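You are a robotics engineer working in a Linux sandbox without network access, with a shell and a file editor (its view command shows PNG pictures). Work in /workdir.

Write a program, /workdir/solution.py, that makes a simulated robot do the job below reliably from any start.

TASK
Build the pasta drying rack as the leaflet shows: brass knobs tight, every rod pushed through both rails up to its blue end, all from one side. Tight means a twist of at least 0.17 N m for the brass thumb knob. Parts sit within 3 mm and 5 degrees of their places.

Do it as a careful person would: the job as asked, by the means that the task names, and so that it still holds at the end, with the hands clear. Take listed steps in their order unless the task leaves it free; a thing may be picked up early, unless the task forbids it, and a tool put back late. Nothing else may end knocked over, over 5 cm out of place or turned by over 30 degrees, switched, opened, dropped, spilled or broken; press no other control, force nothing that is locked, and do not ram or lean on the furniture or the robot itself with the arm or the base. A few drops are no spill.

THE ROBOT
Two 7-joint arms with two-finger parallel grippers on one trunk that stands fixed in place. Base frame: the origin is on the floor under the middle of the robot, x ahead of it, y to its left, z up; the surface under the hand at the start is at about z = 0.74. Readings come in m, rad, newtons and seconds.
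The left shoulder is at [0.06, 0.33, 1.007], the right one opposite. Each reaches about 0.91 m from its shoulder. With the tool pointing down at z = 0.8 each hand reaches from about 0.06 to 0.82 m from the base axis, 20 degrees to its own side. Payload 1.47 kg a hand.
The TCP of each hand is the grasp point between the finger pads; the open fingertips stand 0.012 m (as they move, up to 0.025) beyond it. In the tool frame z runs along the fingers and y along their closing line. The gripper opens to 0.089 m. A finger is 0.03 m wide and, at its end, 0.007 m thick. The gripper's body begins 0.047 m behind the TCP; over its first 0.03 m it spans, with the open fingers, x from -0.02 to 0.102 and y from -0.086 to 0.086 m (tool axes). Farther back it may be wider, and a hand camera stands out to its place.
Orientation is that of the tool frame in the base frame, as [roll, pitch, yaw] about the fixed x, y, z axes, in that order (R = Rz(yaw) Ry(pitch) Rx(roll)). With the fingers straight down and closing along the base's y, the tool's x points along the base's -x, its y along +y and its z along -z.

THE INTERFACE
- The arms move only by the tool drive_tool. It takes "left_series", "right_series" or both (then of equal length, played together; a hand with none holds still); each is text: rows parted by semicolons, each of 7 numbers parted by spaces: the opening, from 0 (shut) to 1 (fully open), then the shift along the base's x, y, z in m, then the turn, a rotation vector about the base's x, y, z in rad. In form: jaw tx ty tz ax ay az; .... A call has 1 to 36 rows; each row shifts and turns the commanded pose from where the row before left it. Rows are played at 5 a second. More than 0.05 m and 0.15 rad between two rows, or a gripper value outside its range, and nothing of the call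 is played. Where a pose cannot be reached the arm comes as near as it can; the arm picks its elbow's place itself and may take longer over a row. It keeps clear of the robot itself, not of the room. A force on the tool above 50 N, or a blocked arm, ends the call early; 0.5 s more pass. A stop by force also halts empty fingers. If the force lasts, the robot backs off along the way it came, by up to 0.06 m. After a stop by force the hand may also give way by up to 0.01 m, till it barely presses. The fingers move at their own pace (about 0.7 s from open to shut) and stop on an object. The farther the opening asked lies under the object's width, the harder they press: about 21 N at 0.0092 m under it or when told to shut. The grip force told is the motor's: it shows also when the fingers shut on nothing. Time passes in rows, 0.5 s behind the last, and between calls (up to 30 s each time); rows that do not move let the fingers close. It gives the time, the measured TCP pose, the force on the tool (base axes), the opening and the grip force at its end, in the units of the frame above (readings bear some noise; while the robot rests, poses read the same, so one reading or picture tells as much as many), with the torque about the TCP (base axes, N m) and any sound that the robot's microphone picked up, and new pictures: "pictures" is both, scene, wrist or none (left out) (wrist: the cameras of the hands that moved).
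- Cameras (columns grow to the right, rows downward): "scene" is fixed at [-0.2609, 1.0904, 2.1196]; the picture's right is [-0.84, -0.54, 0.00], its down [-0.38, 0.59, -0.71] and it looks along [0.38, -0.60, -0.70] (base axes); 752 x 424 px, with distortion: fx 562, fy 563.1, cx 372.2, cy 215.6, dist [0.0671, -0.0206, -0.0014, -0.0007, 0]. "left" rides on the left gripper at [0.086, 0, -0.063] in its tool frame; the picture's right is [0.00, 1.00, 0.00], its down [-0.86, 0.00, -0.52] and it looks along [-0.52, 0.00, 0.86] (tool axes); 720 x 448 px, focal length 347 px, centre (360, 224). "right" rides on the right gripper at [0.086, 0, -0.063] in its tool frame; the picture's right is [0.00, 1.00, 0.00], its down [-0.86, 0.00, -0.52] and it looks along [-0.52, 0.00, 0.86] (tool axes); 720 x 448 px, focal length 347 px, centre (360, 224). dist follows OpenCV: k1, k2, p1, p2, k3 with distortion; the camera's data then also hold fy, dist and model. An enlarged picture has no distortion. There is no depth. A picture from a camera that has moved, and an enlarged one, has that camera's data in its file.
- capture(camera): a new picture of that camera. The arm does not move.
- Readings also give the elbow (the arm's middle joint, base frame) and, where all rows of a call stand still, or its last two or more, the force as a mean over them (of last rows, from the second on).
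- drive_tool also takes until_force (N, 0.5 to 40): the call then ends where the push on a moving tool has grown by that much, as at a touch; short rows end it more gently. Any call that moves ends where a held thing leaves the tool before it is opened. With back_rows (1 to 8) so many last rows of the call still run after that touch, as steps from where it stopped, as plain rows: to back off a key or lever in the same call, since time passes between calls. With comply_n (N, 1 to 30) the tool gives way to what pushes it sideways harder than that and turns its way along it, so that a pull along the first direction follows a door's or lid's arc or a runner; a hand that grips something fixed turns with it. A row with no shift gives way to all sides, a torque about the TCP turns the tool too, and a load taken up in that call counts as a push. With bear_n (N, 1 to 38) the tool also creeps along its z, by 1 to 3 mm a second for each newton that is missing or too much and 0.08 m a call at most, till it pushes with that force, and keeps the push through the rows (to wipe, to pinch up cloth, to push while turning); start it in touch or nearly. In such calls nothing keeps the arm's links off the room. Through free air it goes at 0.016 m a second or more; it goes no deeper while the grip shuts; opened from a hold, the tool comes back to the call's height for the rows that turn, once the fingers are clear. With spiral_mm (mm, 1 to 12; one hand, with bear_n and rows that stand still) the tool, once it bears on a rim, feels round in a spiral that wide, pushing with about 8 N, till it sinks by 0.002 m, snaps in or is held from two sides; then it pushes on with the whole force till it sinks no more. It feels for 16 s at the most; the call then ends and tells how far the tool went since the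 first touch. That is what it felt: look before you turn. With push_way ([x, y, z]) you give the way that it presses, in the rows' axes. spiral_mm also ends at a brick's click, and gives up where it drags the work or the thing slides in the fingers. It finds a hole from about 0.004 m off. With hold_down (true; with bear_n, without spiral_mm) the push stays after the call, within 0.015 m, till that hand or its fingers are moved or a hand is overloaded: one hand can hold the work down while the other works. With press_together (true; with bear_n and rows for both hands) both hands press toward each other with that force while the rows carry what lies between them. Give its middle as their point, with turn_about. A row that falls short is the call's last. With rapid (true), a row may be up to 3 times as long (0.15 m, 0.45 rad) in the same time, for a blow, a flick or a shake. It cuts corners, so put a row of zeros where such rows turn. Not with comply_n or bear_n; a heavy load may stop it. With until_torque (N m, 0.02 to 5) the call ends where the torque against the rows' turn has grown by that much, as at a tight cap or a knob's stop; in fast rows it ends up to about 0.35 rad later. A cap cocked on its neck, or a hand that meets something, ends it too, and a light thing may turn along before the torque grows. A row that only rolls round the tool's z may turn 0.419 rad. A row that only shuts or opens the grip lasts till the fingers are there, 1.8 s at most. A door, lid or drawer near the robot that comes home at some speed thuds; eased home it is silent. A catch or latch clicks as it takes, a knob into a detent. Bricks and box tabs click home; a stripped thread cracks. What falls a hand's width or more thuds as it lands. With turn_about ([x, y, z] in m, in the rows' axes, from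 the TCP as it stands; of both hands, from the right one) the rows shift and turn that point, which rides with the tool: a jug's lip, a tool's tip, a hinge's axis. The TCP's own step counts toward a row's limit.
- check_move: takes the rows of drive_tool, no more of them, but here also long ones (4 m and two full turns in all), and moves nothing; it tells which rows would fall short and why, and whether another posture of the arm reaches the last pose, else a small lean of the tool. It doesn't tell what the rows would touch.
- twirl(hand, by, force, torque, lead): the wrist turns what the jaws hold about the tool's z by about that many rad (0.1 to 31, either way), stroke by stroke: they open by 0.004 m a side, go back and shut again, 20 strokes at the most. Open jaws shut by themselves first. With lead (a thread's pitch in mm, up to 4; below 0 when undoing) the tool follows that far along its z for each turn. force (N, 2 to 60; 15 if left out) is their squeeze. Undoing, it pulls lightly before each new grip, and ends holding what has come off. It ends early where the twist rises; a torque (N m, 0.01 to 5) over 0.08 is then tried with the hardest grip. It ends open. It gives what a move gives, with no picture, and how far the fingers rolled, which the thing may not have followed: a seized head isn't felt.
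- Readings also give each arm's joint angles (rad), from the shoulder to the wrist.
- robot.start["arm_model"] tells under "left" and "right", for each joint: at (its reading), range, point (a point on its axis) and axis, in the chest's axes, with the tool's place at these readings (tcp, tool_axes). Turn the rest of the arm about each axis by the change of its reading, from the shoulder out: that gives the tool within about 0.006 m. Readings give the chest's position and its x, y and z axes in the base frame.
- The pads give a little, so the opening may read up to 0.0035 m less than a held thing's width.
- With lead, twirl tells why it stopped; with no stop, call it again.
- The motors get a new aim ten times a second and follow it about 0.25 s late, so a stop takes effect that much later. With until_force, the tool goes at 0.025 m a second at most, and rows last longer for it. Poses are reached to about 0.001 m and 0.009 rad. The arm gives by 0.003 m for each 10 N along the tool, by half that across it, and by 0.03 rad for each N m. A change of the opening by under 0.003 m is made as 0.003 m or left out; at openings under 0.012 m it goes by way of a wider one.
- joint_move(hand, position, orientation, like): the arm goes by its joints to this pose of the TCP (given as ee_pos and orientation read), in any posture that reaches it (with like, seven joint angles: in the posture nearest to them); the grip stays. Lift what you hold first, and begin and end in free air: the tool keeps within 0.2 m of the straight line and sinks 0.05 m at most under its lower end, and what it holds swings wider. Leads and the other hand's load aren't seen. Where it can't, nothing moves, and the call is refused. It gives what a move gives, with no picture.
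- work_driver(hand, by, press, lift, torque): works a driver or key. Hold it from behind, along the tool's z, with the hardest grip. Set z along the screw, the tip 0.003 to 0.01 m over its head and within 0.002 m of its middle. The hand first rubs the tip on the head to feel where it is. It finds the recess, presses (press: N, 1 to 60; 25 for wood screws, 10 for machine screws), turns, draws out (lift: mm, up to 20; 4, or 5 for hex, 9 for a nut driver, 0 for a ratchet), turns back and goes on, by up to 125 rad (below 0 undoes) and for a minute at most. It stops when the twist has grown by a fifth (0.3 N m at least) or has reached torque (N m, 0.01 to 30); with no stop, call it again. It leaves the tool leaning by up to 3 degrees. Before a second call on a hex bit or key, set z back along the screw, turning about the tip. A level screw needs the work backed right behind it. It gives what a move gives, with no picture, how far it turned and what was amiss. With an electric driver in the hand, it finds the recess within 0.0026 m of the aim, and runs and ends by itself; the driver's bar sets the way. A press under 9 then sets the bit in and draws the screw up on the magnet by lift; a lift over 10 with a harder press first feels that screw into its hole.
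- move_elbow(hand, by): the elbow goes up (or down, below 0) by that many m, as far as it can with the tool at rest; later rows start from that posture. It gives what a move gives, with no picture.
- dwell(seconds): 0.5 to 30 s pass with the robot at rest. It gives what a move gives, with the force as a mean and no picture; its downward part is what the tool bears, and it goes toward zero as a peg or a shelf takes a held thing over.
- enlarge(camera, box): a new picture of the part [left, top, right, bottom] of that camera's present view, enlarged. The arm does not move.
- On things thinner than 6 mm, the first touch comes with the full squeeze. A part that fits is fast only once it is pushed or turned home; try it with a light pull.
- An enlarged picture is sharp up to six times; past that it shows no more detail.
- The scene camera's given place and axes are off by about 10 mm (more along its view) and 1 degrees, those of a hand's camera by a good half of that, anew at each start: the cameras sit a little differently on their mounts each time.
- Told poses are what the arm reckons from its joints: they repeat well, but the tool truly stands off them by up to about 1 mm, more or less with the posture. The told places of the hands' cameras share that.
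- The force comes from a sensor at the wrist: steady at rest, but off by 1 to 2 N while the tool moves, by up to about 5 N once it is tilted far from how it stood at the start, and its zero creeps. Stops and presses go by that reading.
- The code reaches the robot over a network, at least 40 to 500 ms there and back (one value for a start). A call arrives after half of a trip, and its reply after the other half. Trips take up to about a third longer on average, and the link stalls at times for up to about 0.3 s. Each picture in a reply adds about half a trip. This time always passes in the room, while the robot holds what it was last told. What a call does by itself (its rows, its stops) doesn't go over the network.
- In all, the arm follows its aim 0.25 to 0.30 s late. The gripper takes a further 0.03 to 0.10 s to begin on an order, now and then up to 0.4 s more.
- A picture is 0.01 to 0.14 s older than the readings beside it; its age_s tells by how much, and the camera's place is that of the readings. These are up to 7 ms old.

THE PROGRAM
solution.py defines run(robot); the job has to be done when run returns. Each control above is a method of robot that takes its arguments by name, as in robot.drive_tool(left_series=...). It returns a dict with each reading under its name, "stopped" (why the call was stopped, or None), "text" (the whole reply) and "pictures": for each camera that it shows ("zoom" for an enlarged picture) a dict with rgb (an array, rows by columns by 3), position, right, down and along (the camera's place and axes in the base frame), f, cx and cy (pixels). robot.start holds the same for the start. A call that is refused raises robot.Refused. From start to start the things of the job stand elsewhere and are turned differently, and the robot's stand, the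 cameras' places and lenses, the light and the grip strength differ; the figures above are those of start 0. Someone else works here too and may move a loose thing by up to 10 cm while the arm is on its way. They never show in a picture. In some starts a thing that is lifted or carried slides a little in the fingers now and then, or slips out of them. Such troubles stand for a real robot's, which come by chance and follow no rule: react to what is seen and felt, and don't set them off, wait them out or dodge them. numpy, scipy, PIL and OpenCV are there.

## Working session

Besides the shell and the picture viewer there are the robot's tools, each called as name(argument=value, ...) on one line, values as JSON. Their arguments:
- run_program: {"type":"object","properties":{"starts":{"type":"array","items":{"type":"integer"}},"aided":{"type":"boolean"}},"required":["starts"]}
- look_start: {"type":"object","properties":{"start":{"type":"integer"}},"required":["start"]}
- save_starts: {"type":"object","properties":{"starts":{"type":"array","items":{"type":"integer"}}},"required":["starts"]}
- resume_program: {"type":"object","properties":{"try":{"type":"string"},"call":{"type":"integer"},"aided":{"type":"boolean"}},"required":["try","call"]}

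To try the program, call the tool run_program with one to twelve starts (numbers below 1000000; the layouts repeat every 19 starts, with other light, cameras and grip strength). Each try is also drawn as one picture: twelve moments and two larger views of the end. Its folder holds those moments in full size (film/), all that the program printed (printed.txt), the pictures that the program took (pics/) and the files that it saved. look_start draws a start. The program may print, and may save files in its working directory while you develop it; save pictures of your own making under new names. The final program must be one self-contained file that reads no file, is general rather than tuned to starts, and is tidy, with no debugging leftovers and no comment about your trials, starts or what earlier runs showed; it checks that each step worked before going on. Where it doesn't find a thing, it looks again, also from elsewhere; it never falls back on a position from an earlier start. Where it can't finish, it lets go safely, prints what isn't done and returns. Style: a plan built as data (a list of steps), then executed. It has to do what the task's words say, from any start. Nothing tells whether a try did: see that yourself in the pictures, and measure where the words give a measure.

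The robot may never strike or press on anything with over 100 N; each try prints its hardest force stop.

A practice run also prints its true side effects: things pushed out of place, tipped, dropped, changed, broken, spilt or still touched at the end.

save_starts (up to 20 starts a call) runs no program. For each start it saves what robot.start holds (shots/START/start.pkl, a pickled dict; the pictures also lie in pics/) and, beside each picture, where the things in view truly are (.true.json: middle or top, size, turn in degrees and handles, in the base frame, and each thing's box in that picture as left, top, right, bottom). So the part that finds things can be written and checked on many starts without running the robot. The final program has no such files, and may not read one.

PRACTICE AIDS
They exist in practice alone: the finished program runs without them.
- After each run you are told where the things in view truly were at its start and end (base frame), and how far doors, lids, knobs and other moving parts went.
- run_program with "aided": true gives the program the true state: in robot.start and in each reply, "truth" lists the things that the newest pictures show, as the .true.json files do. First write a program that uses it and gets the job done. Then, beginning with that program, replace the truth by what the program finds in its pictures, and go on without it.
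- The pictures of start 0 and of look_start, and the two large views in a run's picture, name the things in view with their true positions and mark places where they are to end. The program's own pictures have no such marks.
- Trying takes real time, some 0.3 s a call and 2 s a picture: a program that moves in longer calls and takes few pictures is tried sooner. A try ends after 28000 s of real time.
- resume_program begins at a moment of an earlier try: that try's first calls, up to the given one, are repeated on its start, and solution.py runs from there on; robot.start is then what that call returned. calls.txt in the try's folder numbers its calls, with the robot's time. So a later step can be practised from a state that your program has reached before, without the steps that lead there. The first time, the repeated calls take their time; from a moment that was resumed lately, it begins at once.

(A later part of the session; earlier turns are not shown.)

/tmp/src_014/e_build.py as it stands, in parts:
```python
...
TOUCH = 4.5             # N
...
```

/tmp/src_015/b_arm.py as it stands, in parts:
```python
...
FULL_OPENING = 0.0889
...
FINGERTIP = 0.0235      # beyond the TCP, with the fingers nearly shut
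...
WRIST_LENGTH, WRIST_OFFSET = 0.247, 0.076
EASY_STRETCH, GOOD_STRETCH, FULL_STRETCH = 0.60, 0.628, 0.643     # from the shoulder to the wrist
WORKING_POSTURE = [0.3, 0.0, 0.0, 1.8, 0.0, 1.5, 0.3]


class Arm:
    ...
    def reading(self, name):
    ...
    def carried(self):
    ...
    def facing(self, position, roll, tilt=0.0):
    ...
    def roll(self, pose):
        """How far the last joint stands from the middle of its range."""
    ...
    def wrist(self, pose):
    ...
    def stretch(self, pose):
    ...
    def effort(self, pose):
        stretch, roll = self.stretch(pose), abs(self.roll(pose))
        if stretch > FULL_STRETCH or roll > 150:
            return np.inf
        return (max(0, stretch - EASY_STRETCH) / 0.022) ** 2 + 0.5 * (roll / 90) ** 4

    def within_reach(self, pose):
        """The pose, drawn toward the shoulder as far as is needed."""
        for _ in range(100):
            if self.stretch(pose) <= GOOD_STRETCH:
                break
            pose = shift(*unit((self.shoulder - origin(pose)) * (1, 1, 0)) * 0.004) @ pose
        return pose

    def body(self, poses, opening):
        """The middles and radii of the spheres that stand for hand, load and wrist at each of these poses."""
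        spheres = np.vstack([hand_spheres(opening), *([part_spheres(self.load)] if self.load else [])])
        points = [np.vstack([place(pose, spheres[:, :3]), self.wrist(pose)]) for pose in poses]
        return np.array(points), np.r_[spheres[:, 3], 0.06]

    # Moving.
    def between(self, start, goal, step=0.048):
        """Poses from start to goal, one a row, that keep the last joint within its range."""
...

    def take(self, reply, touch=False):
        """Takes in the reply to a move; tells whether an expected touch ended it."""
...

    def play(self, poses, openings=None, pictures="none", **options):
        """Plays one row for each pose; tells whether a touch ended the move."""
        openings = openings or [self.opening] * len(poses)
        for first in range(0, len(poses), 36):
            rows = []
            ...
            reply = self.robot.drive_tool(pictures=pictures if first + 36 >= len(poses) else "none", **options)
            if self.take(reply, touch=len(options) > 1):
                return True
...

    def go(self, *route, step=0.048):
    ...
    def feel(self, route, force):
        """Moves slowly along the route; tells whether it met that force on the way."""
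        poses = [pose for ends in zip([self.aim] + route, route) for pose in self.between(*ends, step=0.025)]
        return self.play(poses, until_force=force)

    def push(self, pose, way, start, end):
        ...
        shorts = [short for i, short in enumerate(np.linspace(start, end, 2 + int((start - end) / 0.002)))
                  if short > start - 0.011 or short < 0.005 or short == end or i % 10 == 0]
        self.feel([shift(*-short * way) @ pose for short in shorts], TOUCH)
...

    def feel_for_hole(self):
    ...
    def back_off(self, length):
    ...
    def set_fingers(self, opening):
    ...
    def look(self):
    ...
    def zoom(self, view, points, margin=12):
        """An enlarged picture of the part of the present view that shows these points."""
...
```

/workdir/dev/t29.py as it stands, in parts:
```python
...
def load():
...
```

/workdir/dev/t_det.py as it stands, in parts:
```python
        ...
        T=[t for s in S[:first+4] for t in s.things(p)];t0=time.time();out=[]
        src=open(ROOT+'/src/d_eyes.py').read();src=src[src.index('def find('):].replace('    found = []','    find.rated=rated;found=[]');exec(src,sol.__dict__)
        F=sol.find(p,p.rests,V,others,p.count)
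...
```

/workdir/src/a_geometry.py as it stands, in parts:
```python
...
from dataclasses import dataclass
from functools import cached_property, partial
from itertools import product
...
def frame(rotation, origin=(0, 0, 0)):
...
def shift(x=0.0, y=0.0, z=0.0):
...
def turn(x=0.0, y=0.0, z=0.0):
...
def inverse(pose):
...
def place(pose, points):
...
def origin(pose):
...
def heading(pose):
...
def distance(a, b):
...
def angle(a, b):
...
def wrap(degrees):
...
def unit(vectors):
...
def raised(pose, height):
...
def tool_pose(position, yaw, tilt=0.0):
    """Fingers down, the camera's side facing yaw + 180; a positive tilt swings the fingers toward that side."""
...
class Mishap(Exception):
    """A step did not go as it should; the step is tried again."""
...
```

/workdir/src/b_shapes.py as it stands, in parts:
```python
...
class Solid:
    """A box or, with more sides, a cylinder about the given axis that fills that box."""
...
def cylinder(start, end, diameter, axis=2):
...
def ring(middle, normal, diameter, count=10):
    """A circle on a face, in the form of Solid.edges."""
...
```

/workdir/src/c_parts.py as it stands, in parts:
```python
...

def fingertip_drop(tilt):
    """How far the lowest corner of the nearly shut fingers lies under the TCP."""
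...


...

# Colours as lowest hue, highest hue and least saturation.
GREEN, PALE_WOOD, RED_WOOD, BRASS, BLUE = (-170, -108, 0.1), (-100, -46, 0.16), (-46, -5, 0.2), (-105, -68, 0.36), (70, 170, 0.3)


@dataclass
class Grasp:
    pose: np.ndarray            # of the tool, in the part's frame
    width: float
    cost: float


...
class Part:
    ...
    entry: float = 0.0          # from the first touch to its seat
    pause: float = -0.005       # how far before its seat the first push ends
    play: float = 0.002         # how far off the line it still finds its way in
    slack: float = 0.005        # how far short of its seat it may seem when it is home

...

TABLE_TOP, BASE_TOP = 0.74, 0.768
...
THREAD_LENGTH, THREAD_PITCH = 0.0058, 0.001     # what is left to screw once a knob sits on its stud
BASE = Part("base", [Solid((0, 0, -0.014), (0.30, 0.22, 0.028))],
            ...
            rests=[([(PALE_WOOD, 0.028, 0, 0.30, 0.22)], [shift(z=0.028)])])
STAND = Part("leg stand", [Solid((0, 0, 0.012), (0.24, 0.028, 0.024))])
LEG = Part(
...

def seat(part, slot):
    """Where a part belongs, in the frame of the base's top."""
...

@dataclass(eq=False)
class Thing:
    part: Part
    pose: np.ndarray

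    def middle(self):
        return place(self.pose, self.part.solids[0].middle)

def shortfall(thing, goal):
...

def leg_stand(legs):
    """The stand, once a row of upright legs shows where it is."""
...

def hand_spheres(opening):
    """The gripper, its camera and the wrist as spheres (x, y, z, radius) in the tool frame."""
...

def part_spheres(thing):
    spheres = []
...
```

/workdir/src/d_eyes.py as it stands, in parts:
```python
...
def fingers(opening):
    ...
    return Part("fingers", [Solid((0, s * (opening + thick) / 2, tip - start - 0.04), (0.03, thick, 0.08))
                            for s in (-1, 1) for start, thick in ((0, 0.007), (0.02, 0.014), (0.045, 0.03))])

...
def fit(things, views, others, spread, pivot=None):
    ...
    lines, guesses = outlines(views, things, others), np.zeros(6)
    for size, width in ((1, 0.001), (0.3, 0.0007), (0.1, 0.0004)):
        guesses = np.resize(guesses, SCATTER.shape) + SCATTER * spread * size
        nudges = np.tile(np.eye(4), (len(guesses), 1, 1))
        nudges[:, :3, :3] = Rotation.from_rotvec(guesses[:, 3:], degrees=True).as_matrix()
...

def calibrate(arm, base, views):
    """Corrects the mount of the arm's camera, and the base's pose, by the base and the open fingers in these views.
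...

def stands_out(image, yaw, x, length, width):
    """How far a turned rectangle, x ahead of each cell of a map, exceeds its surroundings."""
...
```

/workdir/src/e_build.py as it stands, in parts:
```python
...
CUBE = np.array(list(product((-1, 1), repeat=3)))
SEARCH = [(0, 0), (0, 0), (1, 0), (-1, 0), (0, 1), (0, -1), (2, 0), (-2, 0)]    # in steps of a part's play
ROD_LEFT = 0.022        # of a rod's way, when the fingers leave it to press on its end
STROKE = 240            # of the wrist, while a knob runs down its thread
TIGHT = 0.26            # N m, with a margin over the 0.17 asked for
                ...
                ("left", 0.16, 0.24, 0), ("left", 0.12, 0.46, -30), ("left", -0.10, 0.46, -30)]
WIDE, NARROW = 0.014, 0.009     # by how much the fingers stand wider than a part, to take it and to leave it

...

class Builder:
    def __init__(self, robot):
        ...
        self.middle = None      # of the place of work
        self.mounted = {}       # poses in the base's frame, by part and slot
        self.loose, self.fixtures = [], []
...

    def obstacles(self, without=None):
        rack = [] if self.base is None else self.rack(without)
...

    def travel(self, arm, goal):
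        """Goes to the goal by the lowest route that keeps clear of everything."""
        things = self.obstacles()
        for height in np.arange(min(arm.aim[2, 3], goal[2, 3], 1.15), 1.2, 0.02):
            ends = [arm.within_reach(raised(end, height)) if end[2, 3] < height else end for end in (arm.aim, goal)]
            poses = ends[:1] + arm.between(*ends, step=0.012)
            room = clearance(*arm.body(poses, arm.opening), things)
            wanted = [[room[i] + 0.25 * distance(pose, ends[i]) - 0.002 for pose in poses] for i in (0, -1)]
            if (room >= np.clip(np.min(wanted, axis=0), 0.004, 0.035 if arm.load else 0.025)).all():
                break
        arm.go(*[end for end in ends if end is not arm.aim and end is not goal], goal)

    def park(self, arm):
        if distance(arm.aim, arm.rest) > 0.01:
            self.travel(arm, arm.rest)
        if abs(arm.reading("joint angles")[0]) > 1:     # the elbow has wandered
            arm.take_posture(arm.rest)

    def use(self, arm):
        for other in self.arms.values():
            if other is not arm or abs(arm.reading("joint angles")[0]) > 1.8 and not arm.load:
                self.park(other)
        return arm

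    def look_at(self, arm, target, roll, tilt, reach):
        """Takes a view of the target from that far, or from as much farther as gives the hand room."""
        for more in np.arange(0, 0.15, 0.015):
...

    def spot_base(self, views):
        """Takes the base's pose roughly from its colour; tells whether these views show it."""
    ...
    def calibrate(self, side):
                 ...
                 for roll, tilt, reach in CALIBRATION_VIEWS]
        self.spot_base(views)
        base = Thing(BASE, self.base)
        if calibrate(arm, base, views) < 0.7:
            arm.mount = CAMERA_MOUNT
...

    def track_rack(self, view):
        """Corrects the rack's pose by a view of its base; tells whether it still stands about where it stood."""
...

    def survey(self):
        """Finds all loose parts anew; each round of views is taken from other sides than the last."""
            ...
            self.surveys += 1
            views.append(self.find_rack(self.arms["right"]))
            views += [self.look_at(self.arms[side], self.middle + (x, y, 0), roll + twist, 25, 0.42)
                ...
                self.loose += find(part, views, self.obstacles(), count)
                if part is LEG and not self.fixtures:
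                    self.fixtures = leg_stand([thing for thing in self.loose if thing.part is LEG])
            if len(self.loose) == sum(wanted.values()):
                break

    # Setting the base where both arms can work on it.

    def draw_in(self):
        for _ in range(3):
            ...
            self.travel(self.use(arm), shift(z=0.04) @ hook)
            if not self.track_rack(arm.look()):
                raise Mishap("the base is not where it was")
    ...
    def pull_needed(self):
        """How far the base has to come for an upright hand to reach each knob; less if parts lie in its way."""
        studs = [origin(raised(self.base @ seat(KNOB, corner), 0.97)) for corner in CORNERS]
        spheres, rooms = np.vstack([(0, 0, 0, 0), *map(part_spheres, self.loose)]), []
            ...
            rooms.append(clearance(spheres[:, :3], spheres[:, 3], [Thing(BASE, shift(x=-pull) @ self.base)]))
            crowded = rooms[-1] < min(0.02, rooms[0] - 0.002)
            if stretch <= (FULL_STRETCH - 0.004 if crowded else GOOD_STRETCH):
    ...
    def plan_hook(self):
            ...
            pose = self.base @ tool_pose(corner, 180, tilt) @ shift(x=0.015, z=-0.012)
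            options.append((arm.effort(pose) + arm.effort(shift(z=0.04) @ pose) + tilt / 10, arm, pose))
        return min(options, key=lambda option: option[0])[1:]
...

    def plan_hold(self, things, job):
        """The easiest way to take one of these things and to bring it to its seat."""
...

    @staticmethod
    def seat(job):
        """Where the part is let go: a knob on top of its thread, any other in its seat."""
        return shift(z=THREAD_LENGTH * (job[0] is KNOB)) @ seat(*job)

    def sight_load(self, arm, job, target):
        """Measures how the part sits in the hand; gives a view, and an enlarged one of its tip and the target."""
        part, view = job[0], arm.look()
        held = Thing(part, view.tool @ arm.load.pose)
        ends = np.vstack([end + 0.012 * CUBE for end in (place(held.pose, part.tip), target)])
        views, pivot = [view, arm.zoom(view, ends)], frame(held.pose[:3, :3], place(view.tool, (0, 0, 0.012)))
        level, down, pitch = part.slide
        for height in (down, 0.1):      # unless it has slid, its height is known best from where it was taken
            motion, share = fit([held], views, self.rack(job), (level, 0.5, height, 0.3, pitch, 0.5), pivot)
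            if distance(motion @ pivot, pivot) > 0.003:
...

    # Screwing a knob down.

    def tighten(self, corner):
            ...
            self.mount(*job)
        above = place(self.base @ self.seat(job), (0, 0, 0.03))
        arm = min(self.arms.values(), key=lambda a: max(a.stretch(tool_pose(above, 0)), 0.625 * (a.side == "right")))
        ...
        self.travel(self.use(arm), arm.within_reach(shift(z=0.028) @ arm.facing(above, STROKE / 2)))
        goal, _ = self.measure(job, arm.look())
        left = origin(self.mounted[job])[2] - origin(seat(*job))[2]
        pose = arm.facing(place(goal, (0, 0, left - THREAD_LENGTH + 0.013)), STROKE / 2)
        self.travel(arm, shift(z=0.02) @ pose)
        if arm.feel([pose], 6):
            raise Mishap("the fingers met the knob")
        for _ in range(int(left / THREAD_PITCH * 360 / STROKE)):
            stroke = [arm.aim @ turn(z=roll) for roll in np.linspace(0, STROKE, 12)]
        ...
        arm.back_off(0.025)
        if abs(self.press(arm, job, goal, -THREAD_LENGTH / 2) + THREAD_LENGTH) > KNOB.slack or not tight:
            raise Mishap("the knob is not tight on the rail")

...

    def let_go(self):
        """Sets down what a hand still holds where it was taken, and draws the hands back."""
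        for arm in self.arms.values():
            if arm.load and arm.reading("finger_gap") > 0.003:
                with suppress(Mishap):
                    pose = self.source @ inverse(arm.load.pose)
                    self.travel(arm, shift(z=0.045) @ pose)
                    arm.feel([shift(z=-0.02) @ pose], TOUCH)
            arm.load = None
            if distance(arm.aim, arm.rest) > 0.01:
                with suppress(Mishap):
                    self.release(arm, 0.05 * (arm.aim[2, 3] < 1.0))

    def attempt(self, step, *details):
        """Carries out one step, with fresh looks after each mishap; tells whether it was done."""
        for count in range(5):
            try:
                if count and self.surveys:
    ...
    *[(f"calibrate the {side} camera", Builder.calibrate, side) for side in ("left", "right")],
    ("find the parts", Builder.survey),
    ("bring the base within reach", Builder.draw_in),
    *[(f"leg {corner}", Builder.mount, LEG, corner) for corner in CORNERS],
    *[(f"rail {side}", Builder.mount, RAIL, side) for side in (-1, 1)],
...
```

```bash
cd /workdir; cp -r src /tmp/src_016; python3 - <<'E'
import re
def sub(f,a,b,n=1):
    s=open(f).read();assert s.count(a)>=1,(f,a);open(f,'w').write(s.replace(a,b) if n==0 else s.replace(a,b,n))
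f='src/b_arm.py'
sub(f,'''EASY_STRETCH, GOOD_STRETCH, FULL_STRETCH = 0.60, 0.628, 0.643     # from the shoulder to the wrist
''','''EASY_STRETCH, GOOD_STRETCH, FULL_STRETCH = 0.60, 0.628, 0.643     # from the shoulder to the wrist
EASY_FOLD, FULL_FOLD = 0.22, 0.16
''')
sub(f,'''        stretch, roll = self.stretch(pose), abs(self.roll(pose))
        if stretch > FULL_STRETCH or roll > 150:
            return np.inf
        return (max(0, stretch - EASY_STRETCH) / 0.022) ** 2 + 0.5 * (roll / 90) ** 4

    def within_reach(self, pose):
        """The pose, drawn toward the shoulder as far as is needed."""
        for _ in range(100):
            if self.stretch(pose) <= GOOD_STRETCH:
                break
            pose = shift(*unit((self.shoulder - origin(pose)) * (1, 1, 0)) * 0.004) @ pose
        return pose
''','''        stretch = self.stretch(pose)
        if not FULL_FOLD < stretch < FULL_STRETCH or pose[2, 2] > 0.1 or abs(roll := self.roll(pose)) > 150:
            return np.inf
        return (max(0, stretch - EASY_STRETCH, EASY_FOLD - stretch) / 0.022) ** 2 + 0.5 * (roll / 90) ** 4 + stretch / 3

    def within_reach(self, pose):
        """The pose, moved toward the shoulder or away from it as far as is needed."""
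        for _ in range(100):
            way = np.sign(np.clip(self.stretch(pose), FULL_FOLD, GOOD_STRETCH) - self.stretch(pose))
            if not way:
                break
            pose = shift(*unit((origin(pose) - self.shoulder) * (1, 1, 0)) * 0.004 * way) @ pose
        return pose
''')
sub(f,'''        points = [np.vstack([place(pose, spheres[:, :3]), self.wrist(pose)]) for pose in poses]
        return np.array(points), np.r_[spheres[:, 3], 0.06]
''','''        points = [np.vstack([place(pose, spheres[:, :3]), self.wrist(pose)]) for pose in poses]
        return np.array(points), np.r_[spheres[:, 3], 0.065]
''')
sub(f,'''    def take(self, reply, touch=False):''','''    def along(self, route, step):
        return [pose for ends in zip(route, route[1:]) for pose in self.between(*ends, step)]

    def take(self, reply, touch=False):''')
sub(f,'''        openings = openings or [self.opening] * len(poses)
''','''        openings, touch = openings or [self.opening] * len(poses), bool(options)
''')
sub(f,"self.take(reply, touch=len(options) > 1)","self.take(reply, touch)")
sub(f,'''        poses = [pose for ends in zip([self.aim] + route, route) for pose in self.between(*ends, step=0.025)]
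        return self.play(poses, until_force=force)
''','''        return self.play(self.along([self.aim, *route], 0.025), until_force=force)
''')
sub(f,"short < 0.005 or short == end or i % 10 == 0]","short < end + 0.028 or i % 10 == 0]")

f='src/c_parts.py'
s=open(f).read()
a=s.index('def fingertip_drop');b=s.index('# Colours as')
s=s[:a]+'''def pinch(x, z, tilt, yaw=0):
    """The pose of a tilted tool with the lowest corner of its nearly shut fingers at (x, 0, z)."""
    return tool_pose((x, 0, z), yaw, tilt) @ shift(x=np.copysign(0.015, tilt), z=-FINGERTIP)


'''+s[b:]
s=s.replace('''GREEN, PALE_WOOD, RED_WOOD, BRASS, BLUE = (-170, -108, 0.1), (-100, -46, 0.16), (-46, -5, 0.2), (-105, -68, 0.36), (70, 170, 0.3)
''','''GREEN, BRASS, BLUE = (-170, -108, 0.1), (-105, -68, 0.36), (70, 170, 0.3)
PALE_WOOD, RED_WOOD = (-100, -46, 0.16), (-46, -5, 0.2)
''')
s=s.replace('''@dataclass
class Grasp:
    pose: np.ndarray            # of the tool, in the part's frame
    width: float
    cost: float
''','''@dataclass(eq=False)
class Grasp:
    pose: np.ndarray            # of the tool, in the part's frame
    width: float
    cost: float
    mounts: bool = True         # or serves only to lay the part down another way
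''')
s=s.replace('''    pause: float = -0.005       # how far before its seat the first push ends
    play: float = 0.002         # how far off the line it still finds its way in
''','''    leave: float = 0.0          # how far before its seat the fingers leave it, to press on its tail
    search: list = ()           # nudges about the mouth of its seat, one for each try
''')
a=s.index('STAND = Part');b=s.index('def seat(part')
s=s[:a]+'''TABLE = Part("table", [Solid((0, 0, -0.05), (3, 3, 0.1))])
STAND = Part("leg stand", [Solid((0, 0, 0.012), (0.24, 0.028, 0.024))])
CRADLE = Part("rod cradle", [Solid((0, y, 0.0085), (0.28, 0.013, 0.017)) for y in (-0.068, 0.068)])


def around(step):
    return [(x * step, y * step, 0, 0, 0, 0) for x, y in ((0, 0), (0, 0), (0, 1), (0, -1), (1, 0), (-1, 0))]


LYING = shift(0.07, 0, 0.009) @ turn(y=90)
LEG = Part(
    "leg", [Solid((0, 0, -0.0625), (0.0177, 0.0177, 0.125)), Solid((0, 0, -0.134), (0.014, 0.014, 0.018)),
            cylinder(0, 0.036, 0.0058)], count=4, marks=[ring((0, 0, 0.037), (0, 0, 1), 0.0043)],
    rests=[([(PALE_WOOD, z, 0, 0.018, 0.018) for z in (0.05, 0.095, 0.14)], [shift(z=0.149)]),
           ([(PALE_WOOD, 0.014, 0, 0.14, 0.018)], [LYING, turn(z=180) @ LYING])],
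    grasps=[Grasp(tool_pose((0, 0, -0.005), 0, tilt), 0.018, tilt / 15) for tilt in range(0, 50, 10)]
    + [Grasp(inverse(LYING) @ pinch(0.02, 0.002, tilt), 0.018, 5) for tilt in (50, 60)]
    + [Grasp(inverse(LYING) @ pinch(0.035, 0.002, tilt, 180), 0.018, 6) for tilt in (-25, -35)]
    + [Grasp(inverse(LYING) @ pinch(x, 0.002, 0, yaw), 0.018, 5, False) for x, yaw in ((0.03, 0), (0, 180))],
    turns=[turn(z=a) for a in range(0, 360, 90)], standoff=0.075, slide=(1, 10, 2),
    tip=(0, 0, -0.135), tail=(0, 0, 0.037), hover=(0, 0, 0.058), entry=0.018, search=around(2))

RAIL = Part(
    "rail", [Solid((0, 0, 0), (0.286, 0.01785, 0.026))], count=2,
    marks=[ring((x, 0, s * 0.013), (0, 0, s), 0.0084) for x in (-0.128, 0.128) for s in (-1, 1)]
    + [ring((i * 0.032, s * 0.009, 0), (0, s, 0), 0.012) for i in range(-3, 4) for s in (-1, 1)],
    rests=[([(RED_WOOD, 0.026, 0, 0.286, 0.018)], [shift(z=0.013)]),
           ([(RED_WOOD, 0.018, 0, 0.286, 0.026)], [shift(z=0.009) @ turn(x=90)])],
    grasps=[Grasp(pinch(x + 0.015 - 0.0004 * tilt, -0.009, tilt), 0.018, tilt / 15 + abs(x) / 0.02)
            for x in (0, -0.015, 0.015, -0.03, 0.03) for tilt in (0, 10, 20, 30)]
    + [Grasp(turn(x=side) @ pinch(0.015 - 0.0004 * tilt, -0.007, tilt), 0.026, 6 + tilt / 15)
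       for side in (-90, 90) for tilt in (0, 25)],
    turns=[turn(z=a) for a in (0, 180)], standoff=0.05, slide=(0.1, 5, 3),
    tip=(-0.128, 0, 0), tail=(0, 0, 0.013), hover=(0, 0, 0.067), entry=0.037,
    search=around(2.5) + [(x, y, 0, 0, 0, 0) for x in (-2, 2) for y in (-2, 2)])

ON_RIM, FLIPPED = shift(0.006, 0, 0.012) @ turn(y=90), turn(y=180)
KNOB = Part(
    "knob", [cylinder(-0.0098, -0.0008, 0.024), cylinder(-0.014, -0.0098, 0.012)], count=4,
    marks=[ring((0, 0, 0), (0, 0, 1), 0.0226, 24), ring((0, 0, 0), (0, 0, 1), 0.008),
           ring((0, 0, -0.014), (0, 0, -1), 0.008)],
    rests=[([(BRASS, 0.012, 0, 0.022, 0.022)], [shift(z=0.014), ON_RIM, FLIPPED])],
    grasps=[Grasp(pinch(max(0.006, 0.015 - 0.0004 * tilt), -0.011, tilt), 0.024, tilt / 10) for tilt in range(0, 50, 10)]
    + [Grasp(inverse(ON_RIM) @ pinch(0.016, 0.0015, -25, 180), 0.024, 6),
       Grasp(inverse(ON_RIM) @ pinch(0, 0.003, 0, 90) @ shift(x=-0.015, y=-0.001), 0.014, 6, False),
       Grasp(inverse(FLIPPED) @ pinch(-0.002, 0.0015, 65), 0.024, 6, False)],
    turns=[turn(z=a) for a in range(0, 360, 15)], slide=(0.7, 4, 4),
    tip=(0, 0, -0.01), hover=(0.016, 0, 0.028), entry=0.0055, search=around(1.3), slack=0.0026)

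ROD = Part(
    "rod", [cylinder(0, 0.206, 0.0102, axis=0), cylinder(-0.0127, 0, 0.0162, axis=0),
            cylinder(0.206, 0.212, 0.007, axis=0)], count=7, marks=[ring((-0.016, 0, 0), (-1, 0, 0), 0.0112, 16)],
    rests=[([(BLUE, z, -0.0085, 0.017, 0.016), (PALE_WOOD, z, 0.106, 0.212, 0.01)], [shift(z=z) @ turn(y=dip)])
           for z, dip in ((0.019, 0), (0.008, 0.8))],
    grasps=[Grasp(pinch(-0.0122, depth, -25), 0.016, cost) for depth, cost in ((-0.0086, 0), (-0.0063, 3))]
    + [Grasp(pinch(x, -0.0048, 0, yaw), 0.01, 5, False) for x, yaw in ((0.11, 0), (0.08, 180))],
    turns=[turn(x=a) for a in (-15, 0, 15)], standoff=0.05, slide=(1, 3, 3),
    tip=(0.2, 0, 0), tail=(-0.016, 0, 0), way=(1, 0, 0), hover=(-0.232, 0.016, 0.005), entry=0.212, leave=0.022,
    search=[(0, 0, 0, 0, pitch - 0.25, yaw) for *_, pitch, yaw in np.roll(around(0.9), 4, axis=1)], slack=0.008)


'''+s[b:]
a=s.index('def leg_stand');b=s.index('def part_spheres')
s=s[:a]+'''def holder(part, things):
    """The stand or the cradle, under the row of things that it holds."""
    row = np.array(sorted(tuple(thing.middle()) for thing in things))
    x, y, _ = row[-1] - row[0]
    return Thing(part, shift(*row.mean(axis=0)[:2], TABLE_TOP) @ turn(z=np.degrees(np.arctan2(y, x))))


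@cache
def hand_spheres(opening):
    """The gripper and its camera as spheres (x, y, z, radius) in the tool frame."""
    spheres = [(0, 0, z, 0.048) for z in (-0.125, -0.17, -0.215, -0.26)]
    spheres += [(0.089, 0, -0.083, 0.021), (0.055, 0, -0.11, 0.018), (-0.04, 0, -0.1, 0.02)]
    for s in (-1, 1):
        finger = [(x, y, z, 0.0035) for x in (-0.012, -0.004, 0.004, 0.012) for y, z in ((0.0035, 0.02), (0.0095, 0.009))]
        finger += [(x, 0.0063, z, 0.0063) for x in (-0.009, 0, 0.009) for z in (0.006, -0.005, -0.016)]
        finger += [(0, 0.013, -0.031, 0.013), (0, 0.028, -0.044, 0.011), (0, 0.042, -0.053, 0.011)]
        spheres += [(x, s * (opening / 2 + y), z, radius) for x, y, z, radius in finger] + [(0, s * 0.025, -0.074, 0.027)]
    return np.array(spheres)


'''+s[b:]
open(f,'w').write(s)
sub('src/a_geometry.py','import cached_property, partial','import cache, cached_property, partial')
sub('src/b_arm.py','hand_spheres(opening)','hand_spheres(round(float(opening), 3))')
sub('src/d_eyes.py','((0, 0.007), (0.02, 0.014), (0.045, 0.03))','((0, 0.007), (0.0115, 0.0125), (0.045, 0.03))')
E
python3 -V; grep -n "search=\[" src/c_parts.py
```

```text
Python 3.13.15
113:    search=[(0, 0, 0, 0, pitch - 0.25, yaw) for *_, pitch, yaw in np.roll(around(0.9), 4, axis=1)], slack=0.008)
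```

```bash
cd /workdir; python3 - <<'E'
def sub(f,a,b):
    s=open(f).read();assert s.count(a)>=1,(f,a);open(f,'w').write(s.replace(a,b,1))
f='src/c_parts.py'
sub(f,"    return [(x * step, y * step, 0, 0, 0, 0) for x, y in ((0, 0), (0, 0), (0, 1), (0, -1), (1, 0), (-1, 0))]",
      "    return step * np.array([(0, 0), (0, 0), (0, 1), (0, -1), (1, 0), (-1, 0), (1, 1), (-1, -1)])")
sub(f,"entry=0.018, search=around(2))","entry=0.018,\n    search=[shift(x, y) for x, y in around(0.002)])")
sub(f,"search=around(2.5) + [(x, y, 0, 0, 0, 0) for x in (-2, 2) for y in (-2, 2)])","search=[shift(x, y) for x, y in around(0.0023)])")
sub(f,"entry=0.0055, search=around(1.3), slack=0.0026)","entry=0.0055, slack=0.0026,\n    search=[shift(x, y) for x, y in around(0.0013)])")
sub(f,"search=[(0, 0, 0, 0, pitch - 0.25, yaw) for *_, pitch, yaw in np.roll(around(0.9), 4, axis=1)], slack=0.008)","slack=0.008, search=[turn(y=y - 0.25, z=z) for y, z in around(0.9)])")
sub(f,"# nudges about the mouth of its seat, one for each try","# how its aim is varied, try by try")
sub(f,"shift(0.006, 0, 0.012) @ turn(y=90)","shift(0.007, 0, 0.012) @ turn(y=90)")
sub(f,"pinch(0.016, 0.0015, -25, 180)","pinch(0.017, 0.0015, -25, 180)")
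sub(f,"pinch(0, 0.003, 0, 90) @ shift(x=-0.015, y=-0.001)","turn(z=90) @ pinch(0.015, 0.003, 0)")
f='src/e_build.py'
s=open(f).read()
def between(s,a,b,new):
    i=s.index(a);j=s.index(b,i);return s[:i]+new+s[j:]
s=between(s,"SEARCH = [","STROKE =","")
s=between(s,"WIDE, NARROW =","class Builder",'''MARGIN = 0.01           # by how much the fingers stand wider than a part
LIFT = shift(z=0.045)


@dataclass
class Hold:
    """How a thing is to be handled: the arm, the grasp, and where it goes."""
    arm: Arm
    grasp: Grasp
    thing: Thing
    twist: np.ndarray = None        # how it is turned in its seat
    stopover: np.ndarray = None     # or where it is laid down, to be gripped another way

    def tool(self, back=0.0):
        return self.thing.pose @ self.grasp.pose @ shift(z=-back)


''')
s=between(s,"        self.mounted = {}","    def obstacles",'''        self.mounted = {}       # how far short of its seat each part in the rack is, by part and slot
        self.loose, self.fixtures = [], []
        self.bare = None        # a map of how far around each cell the table is bare
        self.source = None      # where the thing in the hand was taken from
        self.tried = []         # tool poses that the present step has used
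        self.surveys = 0

    def seat(self, job, short=0.0):
        """Where a part is let go (a knob on top of its thread), or that far before it."""
        return self.base @ seat(*job) @ shift(*-(short + THREAD_LENGTH * (job[0] is KNOB)) * np.array(job[0].way))

    def rack(self, without=None):
        return [Thing(BASE, self.base)] + [Thing(job[0], self.seat(job, short))
                                           for job, short in self.mounted.items() if job != without]

''')
s=between(s,"    def travel(","    def park(",'''    def travel(self, arm, goal):
        """Goes to the goal by the lowest route that keeps clear of everything; from under the rack, backward first."""
        things, routes = self.obstacles() + [TABLE], []

        def room(poses):
            points, radii = arm.body(poses, arm.opening)
            fold = np.linalg.norm(points[:, -1] - arm.shoulder, axis=1) - 0.1
            return np.minimum(clearance(points, radii, things), fold)

        def climb(end, back, height):
            stairs = [end, arm.within_reach(end @ shift(z=-back))] if back else [end]
            return stairs + [arm.within_reach(raised(stairs[-1], height))] * int(stairs[-1][2, 3] < height)

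        for back, height in product((0, 0.08, 0.16), np.arange(min(arm.aim[2, 3], goal[2, 3], 1.15), 1.2, 0.02)):
            up, down = climb(arm.aim, back, height), climb(goal, back, height)
            across = up[-1:] + arm.between(up[-1], down[-1], 0.012)
            rooms = [room(poses) for poses in (across, *(way[:1] + arm.along(way, 0.012) for way in (up, down)))]
            wanted = [[rooms[0][i] + 0.25 * distance(pose, across[i]) - 0.002 for pose in across] for i in (0, -1)]
            lacks = [np.clip(np.min(wanted, axis=0), 0.004, 0.035 if arm.load else 0.025) - rooms[0],
                     *(min(way[0] - 0.003, 0.001) - way for way in rooms[1:])]
            routes.append((np.concatenate(lacks).max(), up[1:] + down[::-1]))
            if routes[-1][0] <= 0:
                break
        arm.go(*min(routes, key=lambda route: route[0])[1])

''')
s=between(s,"    def track_rack(","    def survey(",'''    def track_rack(self, views, spread=(3, 3, 1, 0.2, 0.2, 1)):
        """Corrects the rack's pose by views of its base; gives the share of the base's edges that they show."""
        base, *others = self.rack()
        motion, share = fit([base], views, others + views[0].arm.carried() + self.loose, spread)
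        if share > TRACKED:
            pose = motion @ self.base
            self.base = shift(*origin(pose)[:2], BASE_TOP) @ turn(z=heading(pose))
        return share

    def find_rack(self, arm):
        """Looks at the rack from above, and searches for it in case it has been moved."""
        views, last_seen = [], self.base
        for roll in (0, 60, -60):
            views.append(self.look_at(arm, origin(last_seen), roll, 25, 0.42))
            found = []
            for self.base in [last_seen] + [raised(pose, BASE_TOP) for pose in self.base_spots(views)]:
                self.base = fit(self.rack(), views, arm.carried(), (15, 15, 0.1, 0.1, 0.1, 4))[0] @ self.base
                found.append((self.track_rack(views), self.base))
            share, self.base = max(found, key=lambda pair: pair[0])
            if share > 0.85 - 0.07 * len(views):
                return views
            self.base = last_seen
        raise Mishap("the rack is not to be seen")

''')
s=between(s,"    def spot_base(","    def calibrate(",'''    @staticmethod
    def base_spots(views):
        return [raised(pose, BASE_TOP) for score, pose in spots(BASE.rests[0][0], views, [], TABLE_TOP, 1) if score > 0.3]

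    def find_base(self):
        """Takes the base's pose roughly from its colour."""
        found = self.base_spots([arm.first_view for arm in self.arms.values()])
        for arm, ahead in product(self.arms.values(), (0.45, 0.65, 0.3)):
            found = found or self.base_spots([self.look_at(arm, (ahead, 0.05 * arm.sign, TABLE_TOP), 0, 30, 0.45)])
        if not found:
            raise Mishap("the base is not to be seen")
        self.base, self.middle = found[0], origin(raised(found[0], TABLE_TOP))

''')
s=s.replace("[raised(pose, BASE_TOP) for pose in self.base_spots(views)]","self.base_spots(views)").replace("if score > 0.3]","if score > 0.4]")
s=s.replace('''        self.spot_base(views)
        base = Thing(BASE, self.base)
''','''        base = Thing(BASE, (self.base_spots(views) or [self.base])[0])
''')
s=s.replace('''views.append(self.find_rack(self.arms["right"]))''','''views += self.find_rack(self.arms["right"])''')
s=between(s,"                if part is LEG and not self.fixtures","            if len(self.loose) ==",'''            self.bare = bare_table(views, self.obstacles())
''')
s=s.replace('''                break

    # Setting the base''','''                break

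    def note_holders(self):
        for fixture, part in ((STAND, LEG), (CRADLE, ROD)):
            row = [thing for thing in self.loose if thing.part is part]
            self.fixtures += [holder(fixture, row)] if len(row) == part.count else []

    # Setting the base''')
s=s.replace("if not self.track_rack(arm.look()):","if self.track_rack([arm.look()]) < TRACKED:")
s=s.replace("self.base @ seat(KNOB, corner), 0.97","self.seat((KNOB, corner)), 0.97").replace("min(0.02, rooms[0] - 0.002)","min(0.026, rooms[0] - 0.002)")
s=s.replace("arm.effort(pose) + arm.effort(shift(z=0.04) @ pose) + tilt / 10","arm.effort(pose) + arm.effort(shift(z=0.04) @ pose) + tilt / 10")
s=between(s,"    def plan_hold(","    # Screwing a knob down.",'''    def grips(self, thing, others, lead=lambda pose: LIFT @ pose):
        """For each arm and grasp that can get at the thing: the cost, and the best of the thing's like poses."""
        found = {}
        for arm, grasp in product(self.arms.values(), thing.part.grasps):
            options, opening = [], grasp.width + MARGIN
            for pose in thing.pose @ thing.part.turns:
                tool = pose @ grasp.pose
                ends = [tool, tool @ shift(z=-thing.part.standoff), lead(pose) @ grasp.pose]
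                cost = sum(map(arm.effort, ends)) if arm.effort(tool) < np.inf else np.inf
                if cost < np.inf and clearance(*arm.body(ends, opening), [TABLE]).min() > 0:
                    route = [tool @ shift(z=-back) for back in (0, 0.015, 0.03, 0.05, 0.075, 0.1, 0.13)]
                    room = clearance(*arm.body(route, opening), others).min()
                    cost += 6 * sum(distance(tool, other) < 0.01 and angle(tool, other) < 8 for other in self.tried)
                    options += [(cost + (max(0, 0.012 - room) / 0.004) ** 2, pose)] * int(room > -0.0005)
            if options:
                found[arm, grasp] = min(options, key=lambda option: option[0])
        return found

    def stopovers(self, thing):
        """Poses in which the thing could be let go on a bare part of the table."""
        spheres = part_spheres(Thing(thing.part, np.eye(4)))[:, :3]
        for y in (-0.3, 0, 0.3):
            score = np.minimum(self.bare, 0.05 + np.ptp(spheres) / 2) - 0.1 * np.linalg.norm(GRID - (0.5, y, 0), axis=-1)
            spot = shift(*GRID.reshape(-1, 3)[np.argmax(score)][:2], TABLE_TOP + 0.004)
            for rest, yaw in product(thing.part.rests[-1][1], range(0, 360, 30)):
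                pose = spot @ turn(z=yaw) @ rest
                if sample(self.bare, (place(pose, spheres) - GRID[0, 0])[None, :, :2] / CELL).min() > 0.025:
                    yield pose

    def plan_hold(self, things, job):
        """The easiest way to take one of these things to its seat; failing that, to a stopover on the way there."""
        part, stopovers = job[0], None
        goal = self.seat(job, part.leave)
        puts = self.grips(Thing(part, goal), self.obstacles(job), lambda pose: pose @ shift(*part.hover))
        onward = {key: (cost, {"twist": inverse(goal) @ pose}) for key, (cost, pose) in puts.items() if key[1].mounts}
        picks = [(thing, puts if job in self.mounted else self.grips(thing, self.obstacles(thing))) for thing in things]
        for _ in range(3 * bool(things)):
            options = [(cost + onward[arm, grasp][0] + grasp.cost + 6 * ((arm.side == "right") != (part is ROD)),
                        Hold(arm, grasp, thing, **onward[arm, grasp][1]), pose)
                       for thing, grips in picks for (arm, grasp), (cost, pose) in grips.items() if (arm, grasp) in onward]
            if options:
                _, hold, hold.thing.pose = min(options, key=lambda option: option[0])
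                self.tried += [hold.tool()] + [goal @ hold.twist @ hold.grasp.pose] * (hold.stopover is None)
                return hold
            stopovers = stopovers or [self.grips(Thing(part, pose), self.obstacles()) for pose in self.stopovers(things[0])]
            known = dict(onward)
            for grips in stopovers:
                after = min((cost + known[key][0] for key, (cost, _) in grips.items() if key in known), default=np.inf)
                for key, (cost, pose) in grips.items():
                    if key not in known and cost + after < onward.get(key, [np.inf])[0]:
                        onward[key] = cost + after, {"stopover": pose}
        raise Mishap(f"no {part.name} lies within reach")

    def approach(self, hold):
        self.use(hold.arm).opening = hold.grasp.width + MARGIN
        self.travel(hold.arm, hold.tool(hold.thing.part.standoff))
        return hold.arm.look()

    def inspect(self, thing, view, spread):
        pivot = shift(*thing.middle()) @ turn(z=heading(thing.pose))
        found = locate([thing], [view], self.obstacles(thing), spread, pivot)
        if not found or np.linalg.norm(thing.middle() - origin(pivot)) > 0.01:
            raise Mishap(f"the {thing.part.name} is not where it was")

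    def grip(self, hold):
        arm, part = hold.arm, hold.thing.part
        if arm.feel([hold.tool()], 8) and distance(arm.pose(), hold.tool()) > 0.003:
            raise Mishap(f"the fingers met something beside the {part.name}")
        arm.set_fingers(0)
        if abs(arm.reading("finger_gap") - hold.grasp.width) > 0.003:
            raise Mishap(f"the {part.name} is not between the fingers")
        planned = inverse(hold.grasp.pose)
        off = origin(inverse(arm.pose()) @ hold.thing.pose) - origin(planned)
        arm.load, self.source = Thing(part, shift(off[0], 0, off[2]) @ planned), hold.thing.pose

    def pick(self, hold):
        arm, thing, spread = hold.arm, hold.thing, np.array(RESTING)
        if thing.part is RAIL:      # its ends show only from the side
            roll = wrap(arm.roll(hold.tool()) % 180 - 90)
            self.inspect(thing, self.look_at(arm, thing.middle(), roll, 25, 0.24), spread)
            spread[0] = 0.5
        self.inspect(thing, self.approach(hold), spread)
        self.grip(hold)
        self.loose.remove(thing)
        arm.go(LIFT @ arm.aim, step=0.015)

    def fetch(self, job):
        """Takes a part so that it can be mounted; one that lies awkwardly is first laid down another way."""
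        things = [thing for thing in self.loose if thing.part is job[0]]
        for _ in range(4):
            hold = self.plan_hold(things, job)
            self.pick(hold)
            if hold.stopover is None:
                return hold
            self.put_down(hold.arm, hold.stopover)
            things = [Thing(job[0], shift(z=-0.004) @ hold.stopover)]
            self.loose += things
        raise Mishap(f"the {job[0].name} can't be gripped as it should")

    def put_down(self, arm, pose):
        tool = pose @ inverse(arm.load.pose)
        self.travel(arm, LIFT @ tool)
        arm.push(tool, np.array([0, 0, -1]), 0.04, -0.01)
        self.release(arm, 0.05)

    def release(self, arm, back):
        arm.load = None
        arm.set_fingers(min(arm.reading("finger_gap") + MARGIN, FULL_OPENING))
        arm.back_off(back)

    # Putting it in its place.

    def sight_load(self, arm, job, target):
        """Measures how the part sits in the hand; gives a view, and an enlarged one of its tip and the target."""
        part, view = job[0], arm.look()
        held = Thing(part, view.tool @ arm.load.pose)
        ends = np.vstack([end + 0.012 * CUBE for end in (place(held.pose, part.tip), target)])
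        views, length, across = [view, arm.zoom(view, ends)], held.pose[:3, 0], view.tool[:3, 1]
        pivot = frame(np.column_stack([length, across, np.cross(length, across)]), place(view.tool, (0, 0, 0.012)))
        level, down, pitch = part.slide
        motion, share = fit([held], views, self.rack(job), (level, 0.5, down, 0.3, pitch, 0.5), pivot)
        if share < FOUND:
            raise Mishap(f"the {part.name} sits badly in the fingers")
        arm.load.pose, arm.aim = inverse(view.tool) @ motion @ held.pose, arm.pose()
        return views

    def sight_seat(self, job, view):
        """The seat's pose. On top of the legs, which have some play, the parts there tell it."""
        goal, rack = self.seat(job), self.rack(job)
        near = [thing for thing in rack if thing.part in (LEG, RAIL) and clearance(origin(goal)[None], 0, [thing]) < 0.025]
        if near:
            others = view.arm.carried() + [thing for thing in rack if thing not in near]
            motion, share = fit(near, [view], others, (*1.2 - 1.1 * np.abs(job[0].way), 0.1, 0.1, 0.2), goal)
            goal = motion @ goal if share > FOUND else goal
        return goal

    def line_up(self, hold, job):
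        """Hovers before the seat and measures both the part in the hand and the seat; gives the part's goal."""
        arm, part, found = hold.arm, job[0], False

        def hover():
            return self.seat(job) @ hold.twist @ shift(*part.hover) @ inverse(arm.load.pose)

        for _ in range(4):
            self.travel(arm, hover())
            view, enlarged = self.sight_load(arm, job, place(self.seat(job, part.entry) @ hold.twist, part.tip))
            if self.track_rack([view]) < TRACKED and not found:
                found = self.find_rack(arm)
            elif distance(arm.aim, hover()) < 0.012:
                return self.sight_seat(job, enlarged) @ hold.twist
        raise Mishap(f"the {part.name} can't be lined up")

    def push(self, arm, job, goal):
        """Pushes the held part in till it is home, or nearly so for a rod; tells whether it got there."""
        part = job[0]
        try:
            tool, way = goal @ inverse(arm.load.pose), goal[:3, :3] @ part.way
            if arm.push(tool, way, part.entry + 0.003, part.leave or -0.005) > part.slack and part in (LEG, KNOB):
                arm.feel_for_hole()
        finally:
            self.mounted[job] = shortfall(arm.carried()[0], goal)
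        return self.mounted[job] < part.leave + part.slack

    def draw_out(self, arm, job):
        """Draws the held part out of the rack; tells whether it came."""
        way = arm.carried()[0].pose[:3, :3] @ job[0].way
        if arm.feel([shift(*(self.mounted[job] - job[0].entry - 0.012) * way) @ arm.aim], TOUCH):
            return False
        del self.mounted[job]
        return True

    def insert(self, hold, job):
        arm, part = hold.arm, job[0]
        for detour in part.search:
            goal = self.line_up(hold, job) @ detour
            arm.go(*[goal @ shift(*-(part.entry + gap) * np.array(part.way)) @ inverse(arm.load.pose)
                     for gap in (0.012, 0.005)])
            if self.push(arm, job, goal) or not self.draw_out(arm, job):
                return
        raise Mishap(f"the {part.name} does not go in")

    def mount(self, part, slot):
        job = part, slot
        if job in self.mounted:     # an earlier try has left it there
            hold = self.plan_hold([Thing(part, self.seat(job))], job)
            hold.thing.pose = self.seat(job, self.mounted[job]) @ hold.twist
            if self.settle(job, self.approach(hold)):
                return
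            hold.thing.pose = self.seat(job, self.mounted[job]) @ hold.twist
            self.approach(hold)
            self.grip(hold)
            if not self.draw_out(hold.arm, job):
                raise Mishap(f"the {part.name} sticks")
        else:
            hold = self.fetch(job)
        self.insert(hold, job)
        self.release(hold.arm, part.standoff)
        if not self.settle(job, hold.arm.look()):
            raise Mishap(f"the {part.name} does not go home")

    def settle(self, job, view):
        """Sees whether a part is home and presses it if it is not; tells whether it is home then."""
        goal, slack = self.measure(job, view), job[0].slack
        if self.mounted[job] > slack and not -0.011 < self.press(view.arm, job, goal) < slack:
            return False
        self.mounted[job] = 0.0
        return True

    def measure(self, job, view):
        """Measures how far short of its seat a part is, by other views if this one doesn't tell; gives the seat."""
        part, way, arm = job[0], np.array(job[0].way), view.arm
        for roll in (None, 50, -50):
            if roll is not None:
                view = self.look_at(arm, origin(self.seat(job, self.mounted[job])), roll, 15, 0.22)
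            if self.track_rack([view]) < TRACKED and roll == 50:
                self.find_rack(arm)
            goal = self.sight_seat(job, view)
            for short in (self.mounted[job], 0):
                thing = Thing(part, goal @ shift(*-short * way))
                if locate([thing], [view], self.rack(job), (*0.5 + 4 * np.abs(way), 0.4, 0.4, 0.4), thing.pose):
                    self.mounted[job] = shortfall(thing, goal)
                    return goal
        del self.mounted[job]
        raise Mishap(f"the {part.name} is not in its place")

    def press(self, arm, job, goal):
        """Presses a part along its way with the shut fingertips; gives how far short of the goal it stays."""
        part, short, way = job[0], self.mounted[job], goal[:3, :3] @ job[0].way
        attitude = (arm.aim if abs(arm.aim[2, 1]) < 0.5 else arm.facing(origin(goal), 0, 15))[:3, :3]
        corner = 0.015 * np.sign(np.round(way @ attitude[:, 0], 1))
        pose = frame(attitude, place(goal, part.tail)) @ shift(x=-corner, z=-FINGERTIP)
        arm.set_fingers(0)
        self.travel(arm, shift(*-(short + 0.012) * way) @ pose)
        self.mounted[job] = arm.push(pose, way, short + 0.008, -0.012)
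        arm.back_off(0.03)
        return self.mounted[job]

''')
s=s.replace("place(self.base @ self.seat(job), (0, 0, 0.03))","place(self.seat(job), (0, 0, 0.03))")
s=s.replace('''        goal, _ = self.measure(job, arm.look())
        left = origin(self.mounted[job])[2] - origin(seat(*job))[2]
        pose = arm.facing(place(goal, (0, 0, left - THREAD_LENGTH + 0.013)), STROKE / 2)
''','''        short = self.mounted[job]
        goal = self.measure(job, arm.look())
        pose = arm.facing(place(goal, (0, 0, short + 0.013)), STROKE / 2)
''').replace("int(left / THREAD_PITCH * 360 / STROKE)","int((THREAD_LENGTH + short) / THREAD_PITCH * 360 / STROKE)")
s=s.replace('''        if abs(self.press(arm, job, goal, -THREAD_LENGTH / 2) + THREAD_LENGTH) > KNOB.slack or not tight:
''','''        self.mounted[job] = -THREAD_LENGTH / 2
        if not -0.011 < self.press(arm, job, goal) < -0.002 or not tight:
''')
s=between(s,"    def let_go(","    def attempt(",'''    def let_go(self):
        """Sets down what a hand still holds where it was taken, unless it is in the rack; draws the hands back."""
        for arm in self.arms.values():
            if arm.load and arm.reading("finger_gap") > 0.003 and not overlaps(arm.carried()[0], self.rack()):
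                with suppress(Mishap):
                    self.put_down(arm, self.source)
            arm.load = None
            if distance(arm.aim, arm.rest) > 0.01:
                with suppress(Mishap):
                    self.release(arm, 0.05 * (arm.aim[2, 3] < 1.0))

''')
s=s.replace('''        for count in range(5):
''','''        self.tried = []
        for count in range(5):
''')
s=s.replace('''    ("find the parts", Builder.survey),
''','''    ("find the parts", Builder.survey),
    ("note their holders", Builder.note_holders),
''')
s=s.replace("STROKE = 240 ","TRACKED = 0.64          # the share of its edges by which the base counts as standing where it stood\nSTROKE = 240 ")
open(f,'w').write(s)
f='src/d_eyes.py'
sub(f,'''    for size, width in ((1, 0.001), (0.3, 0.0007), (0.1, 0.0004)):
''','''    for size, width in ((1, 0.001), (0.3, 0.0007), (0.1, 0.0004)):
        width = max(width, size * np.median(spread[:3]) / 5000)
''')
sub(f,'''def stands_out(''','''def bare_table(views, others):
    """A map of how far around each cell the table is bare."""
    return cv2.distanceTransform(np.uint8(overhead(views, GREEN, 0, TABLE_TOP, others) > 0.5), cv2.DIST_L2, 5) * CELL


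def stands_out(''')
E
sed -n '/def tighten/,/Ending/p' src/e_build.py
```

```text
    def tighten(self, corner):
        job, opening = (KNOB, corner), 0.035
        if job not in self.mounted:
            self.mount(*job)
        above = place(self.seat(job), (0, 0, 0.03))
        arm = min(self.arms.values(), key=lambda a: max(a.stretch(tool_pose(above, 0)), 0.625 * (a.side == "right")))
        arm.opening = opening
        self.travel(self.use(arm), arm.within_reach(shift(z=0.028) @ arm.facing(above, STROKE / 2)))
        short = self.mounted[job]
        goal = self.measure(job, arm.look())
        pose = arm.facing(place(goal, (0, 0, short + 0.013)), STROKE / 2)
        self.travel(arm, shift(z=0.02) @ pose)
        if arm.feel([pose], 6):
            raise Mishap("the fingers met the knob")
        for _ in range(int((THREAD_LENGTH + short) / THREAD_PITCH * 360 / STROKE)):
            stroke = [arm.aim @ turn(z=roll) for roll in np.linspace(0, STROKE, 12)]
            if arm.play(stroke, [0] * 12, until_torque=0.1):
                break
            sunk = shift(z=-THREAD_PITCH * STROKE / 360)
            arm.play(stroke[-1:] + [sunk @ pose for pose in stroke[::-1]], [opening] * 13)
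        tight = any(arm.twirl(12, TIGHT) for _ in range(3))
        arm.back_off(0.025)
        self.mounted[job] = -THREAD_LENGTH / 2
        if not -0.011 < self.press(arm, job, goal) < -0.002 or not tight:
            raise Mishap("the knob is not tight on the rail")

    # Ending, and starting over.
```

```bash
cd /workdir; python3 - <<'E'
import pickle
for s in (40,41,42,49):
    a=pickle.load(open(f'runs/015_start{s}/log.pkl','rb'))[0]['reply'];b=pickle.load(open(f'shots/{s%19}/start.pkl','rb'))
    print(s,a['left_ee_pos'],b['left_ee_pos'],[ (t['name'],t['centre']) for t in a['truth'] if 'base' in t['name']])
print([int(round(pickle.load(open(f'shots/{s}/start.pkl','rb'))['left_ee_pos'][0]*1e4))%2 for s in range(19)])
E
python3 - <<'E'
import pickle
for s in (40,45,48,49):
    L=pickle.load(open(f'/workdir/runs/015_start{s}/log.pkl','rb'))
    print(s,max(len(l['reply'].get('truth') or []) for l in L),max(sum('knob' in t['name'] for t in l['reply'].get('truth') or []) for l in L), {tuple(t['centre']) for l in L[:45] for t in l['reply'].get('truth') or [] if 'knob' in t['name']})
E
```

```text
40 [0.4402, 0.1437, 1.0615] [0.4343, 0.1599, 1.0728] [('pasta rack base', [0.532, -0.046, 0.754])]
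41 [0.3796, 0.2648, 1.0936] [0.4191, 0.198, 1.0413] [('pasta rack base', [0.569, 0.012, 0.754])]
42 [0.4313, 0.1677, 1.0177] [0.424, 0.1851, 1.0624] [('pasta rack base', [0.599, 0.02, 0.754])]
49 [0.4395, 0.1455, 1.01] [0.438, 0.1503, 1.01] [('pasta rack base', [0.604, -0.03, 0.754])]
[1, 1, 1, 1, 0, 1, 1, 0, 1, 0, 1, 0, 1, 1, 0, 0, 1, 1, 0]
40 16 2 {(0.806, 0.309, 0.747), (0.431, 0.319, 0.747)}
45 16 2 {(0.448, 0.388, 0.747), (0.565, 0.445, 0.747)}
48 16 2 {(0.576, 0.441, 0.747), (0.424, 0.274, 0.747), (0.463, 0.418, 0.747)}
49 16 2 {(0.781, 0.33, 0.747), (0.59, 0.343, 0.747)}
```

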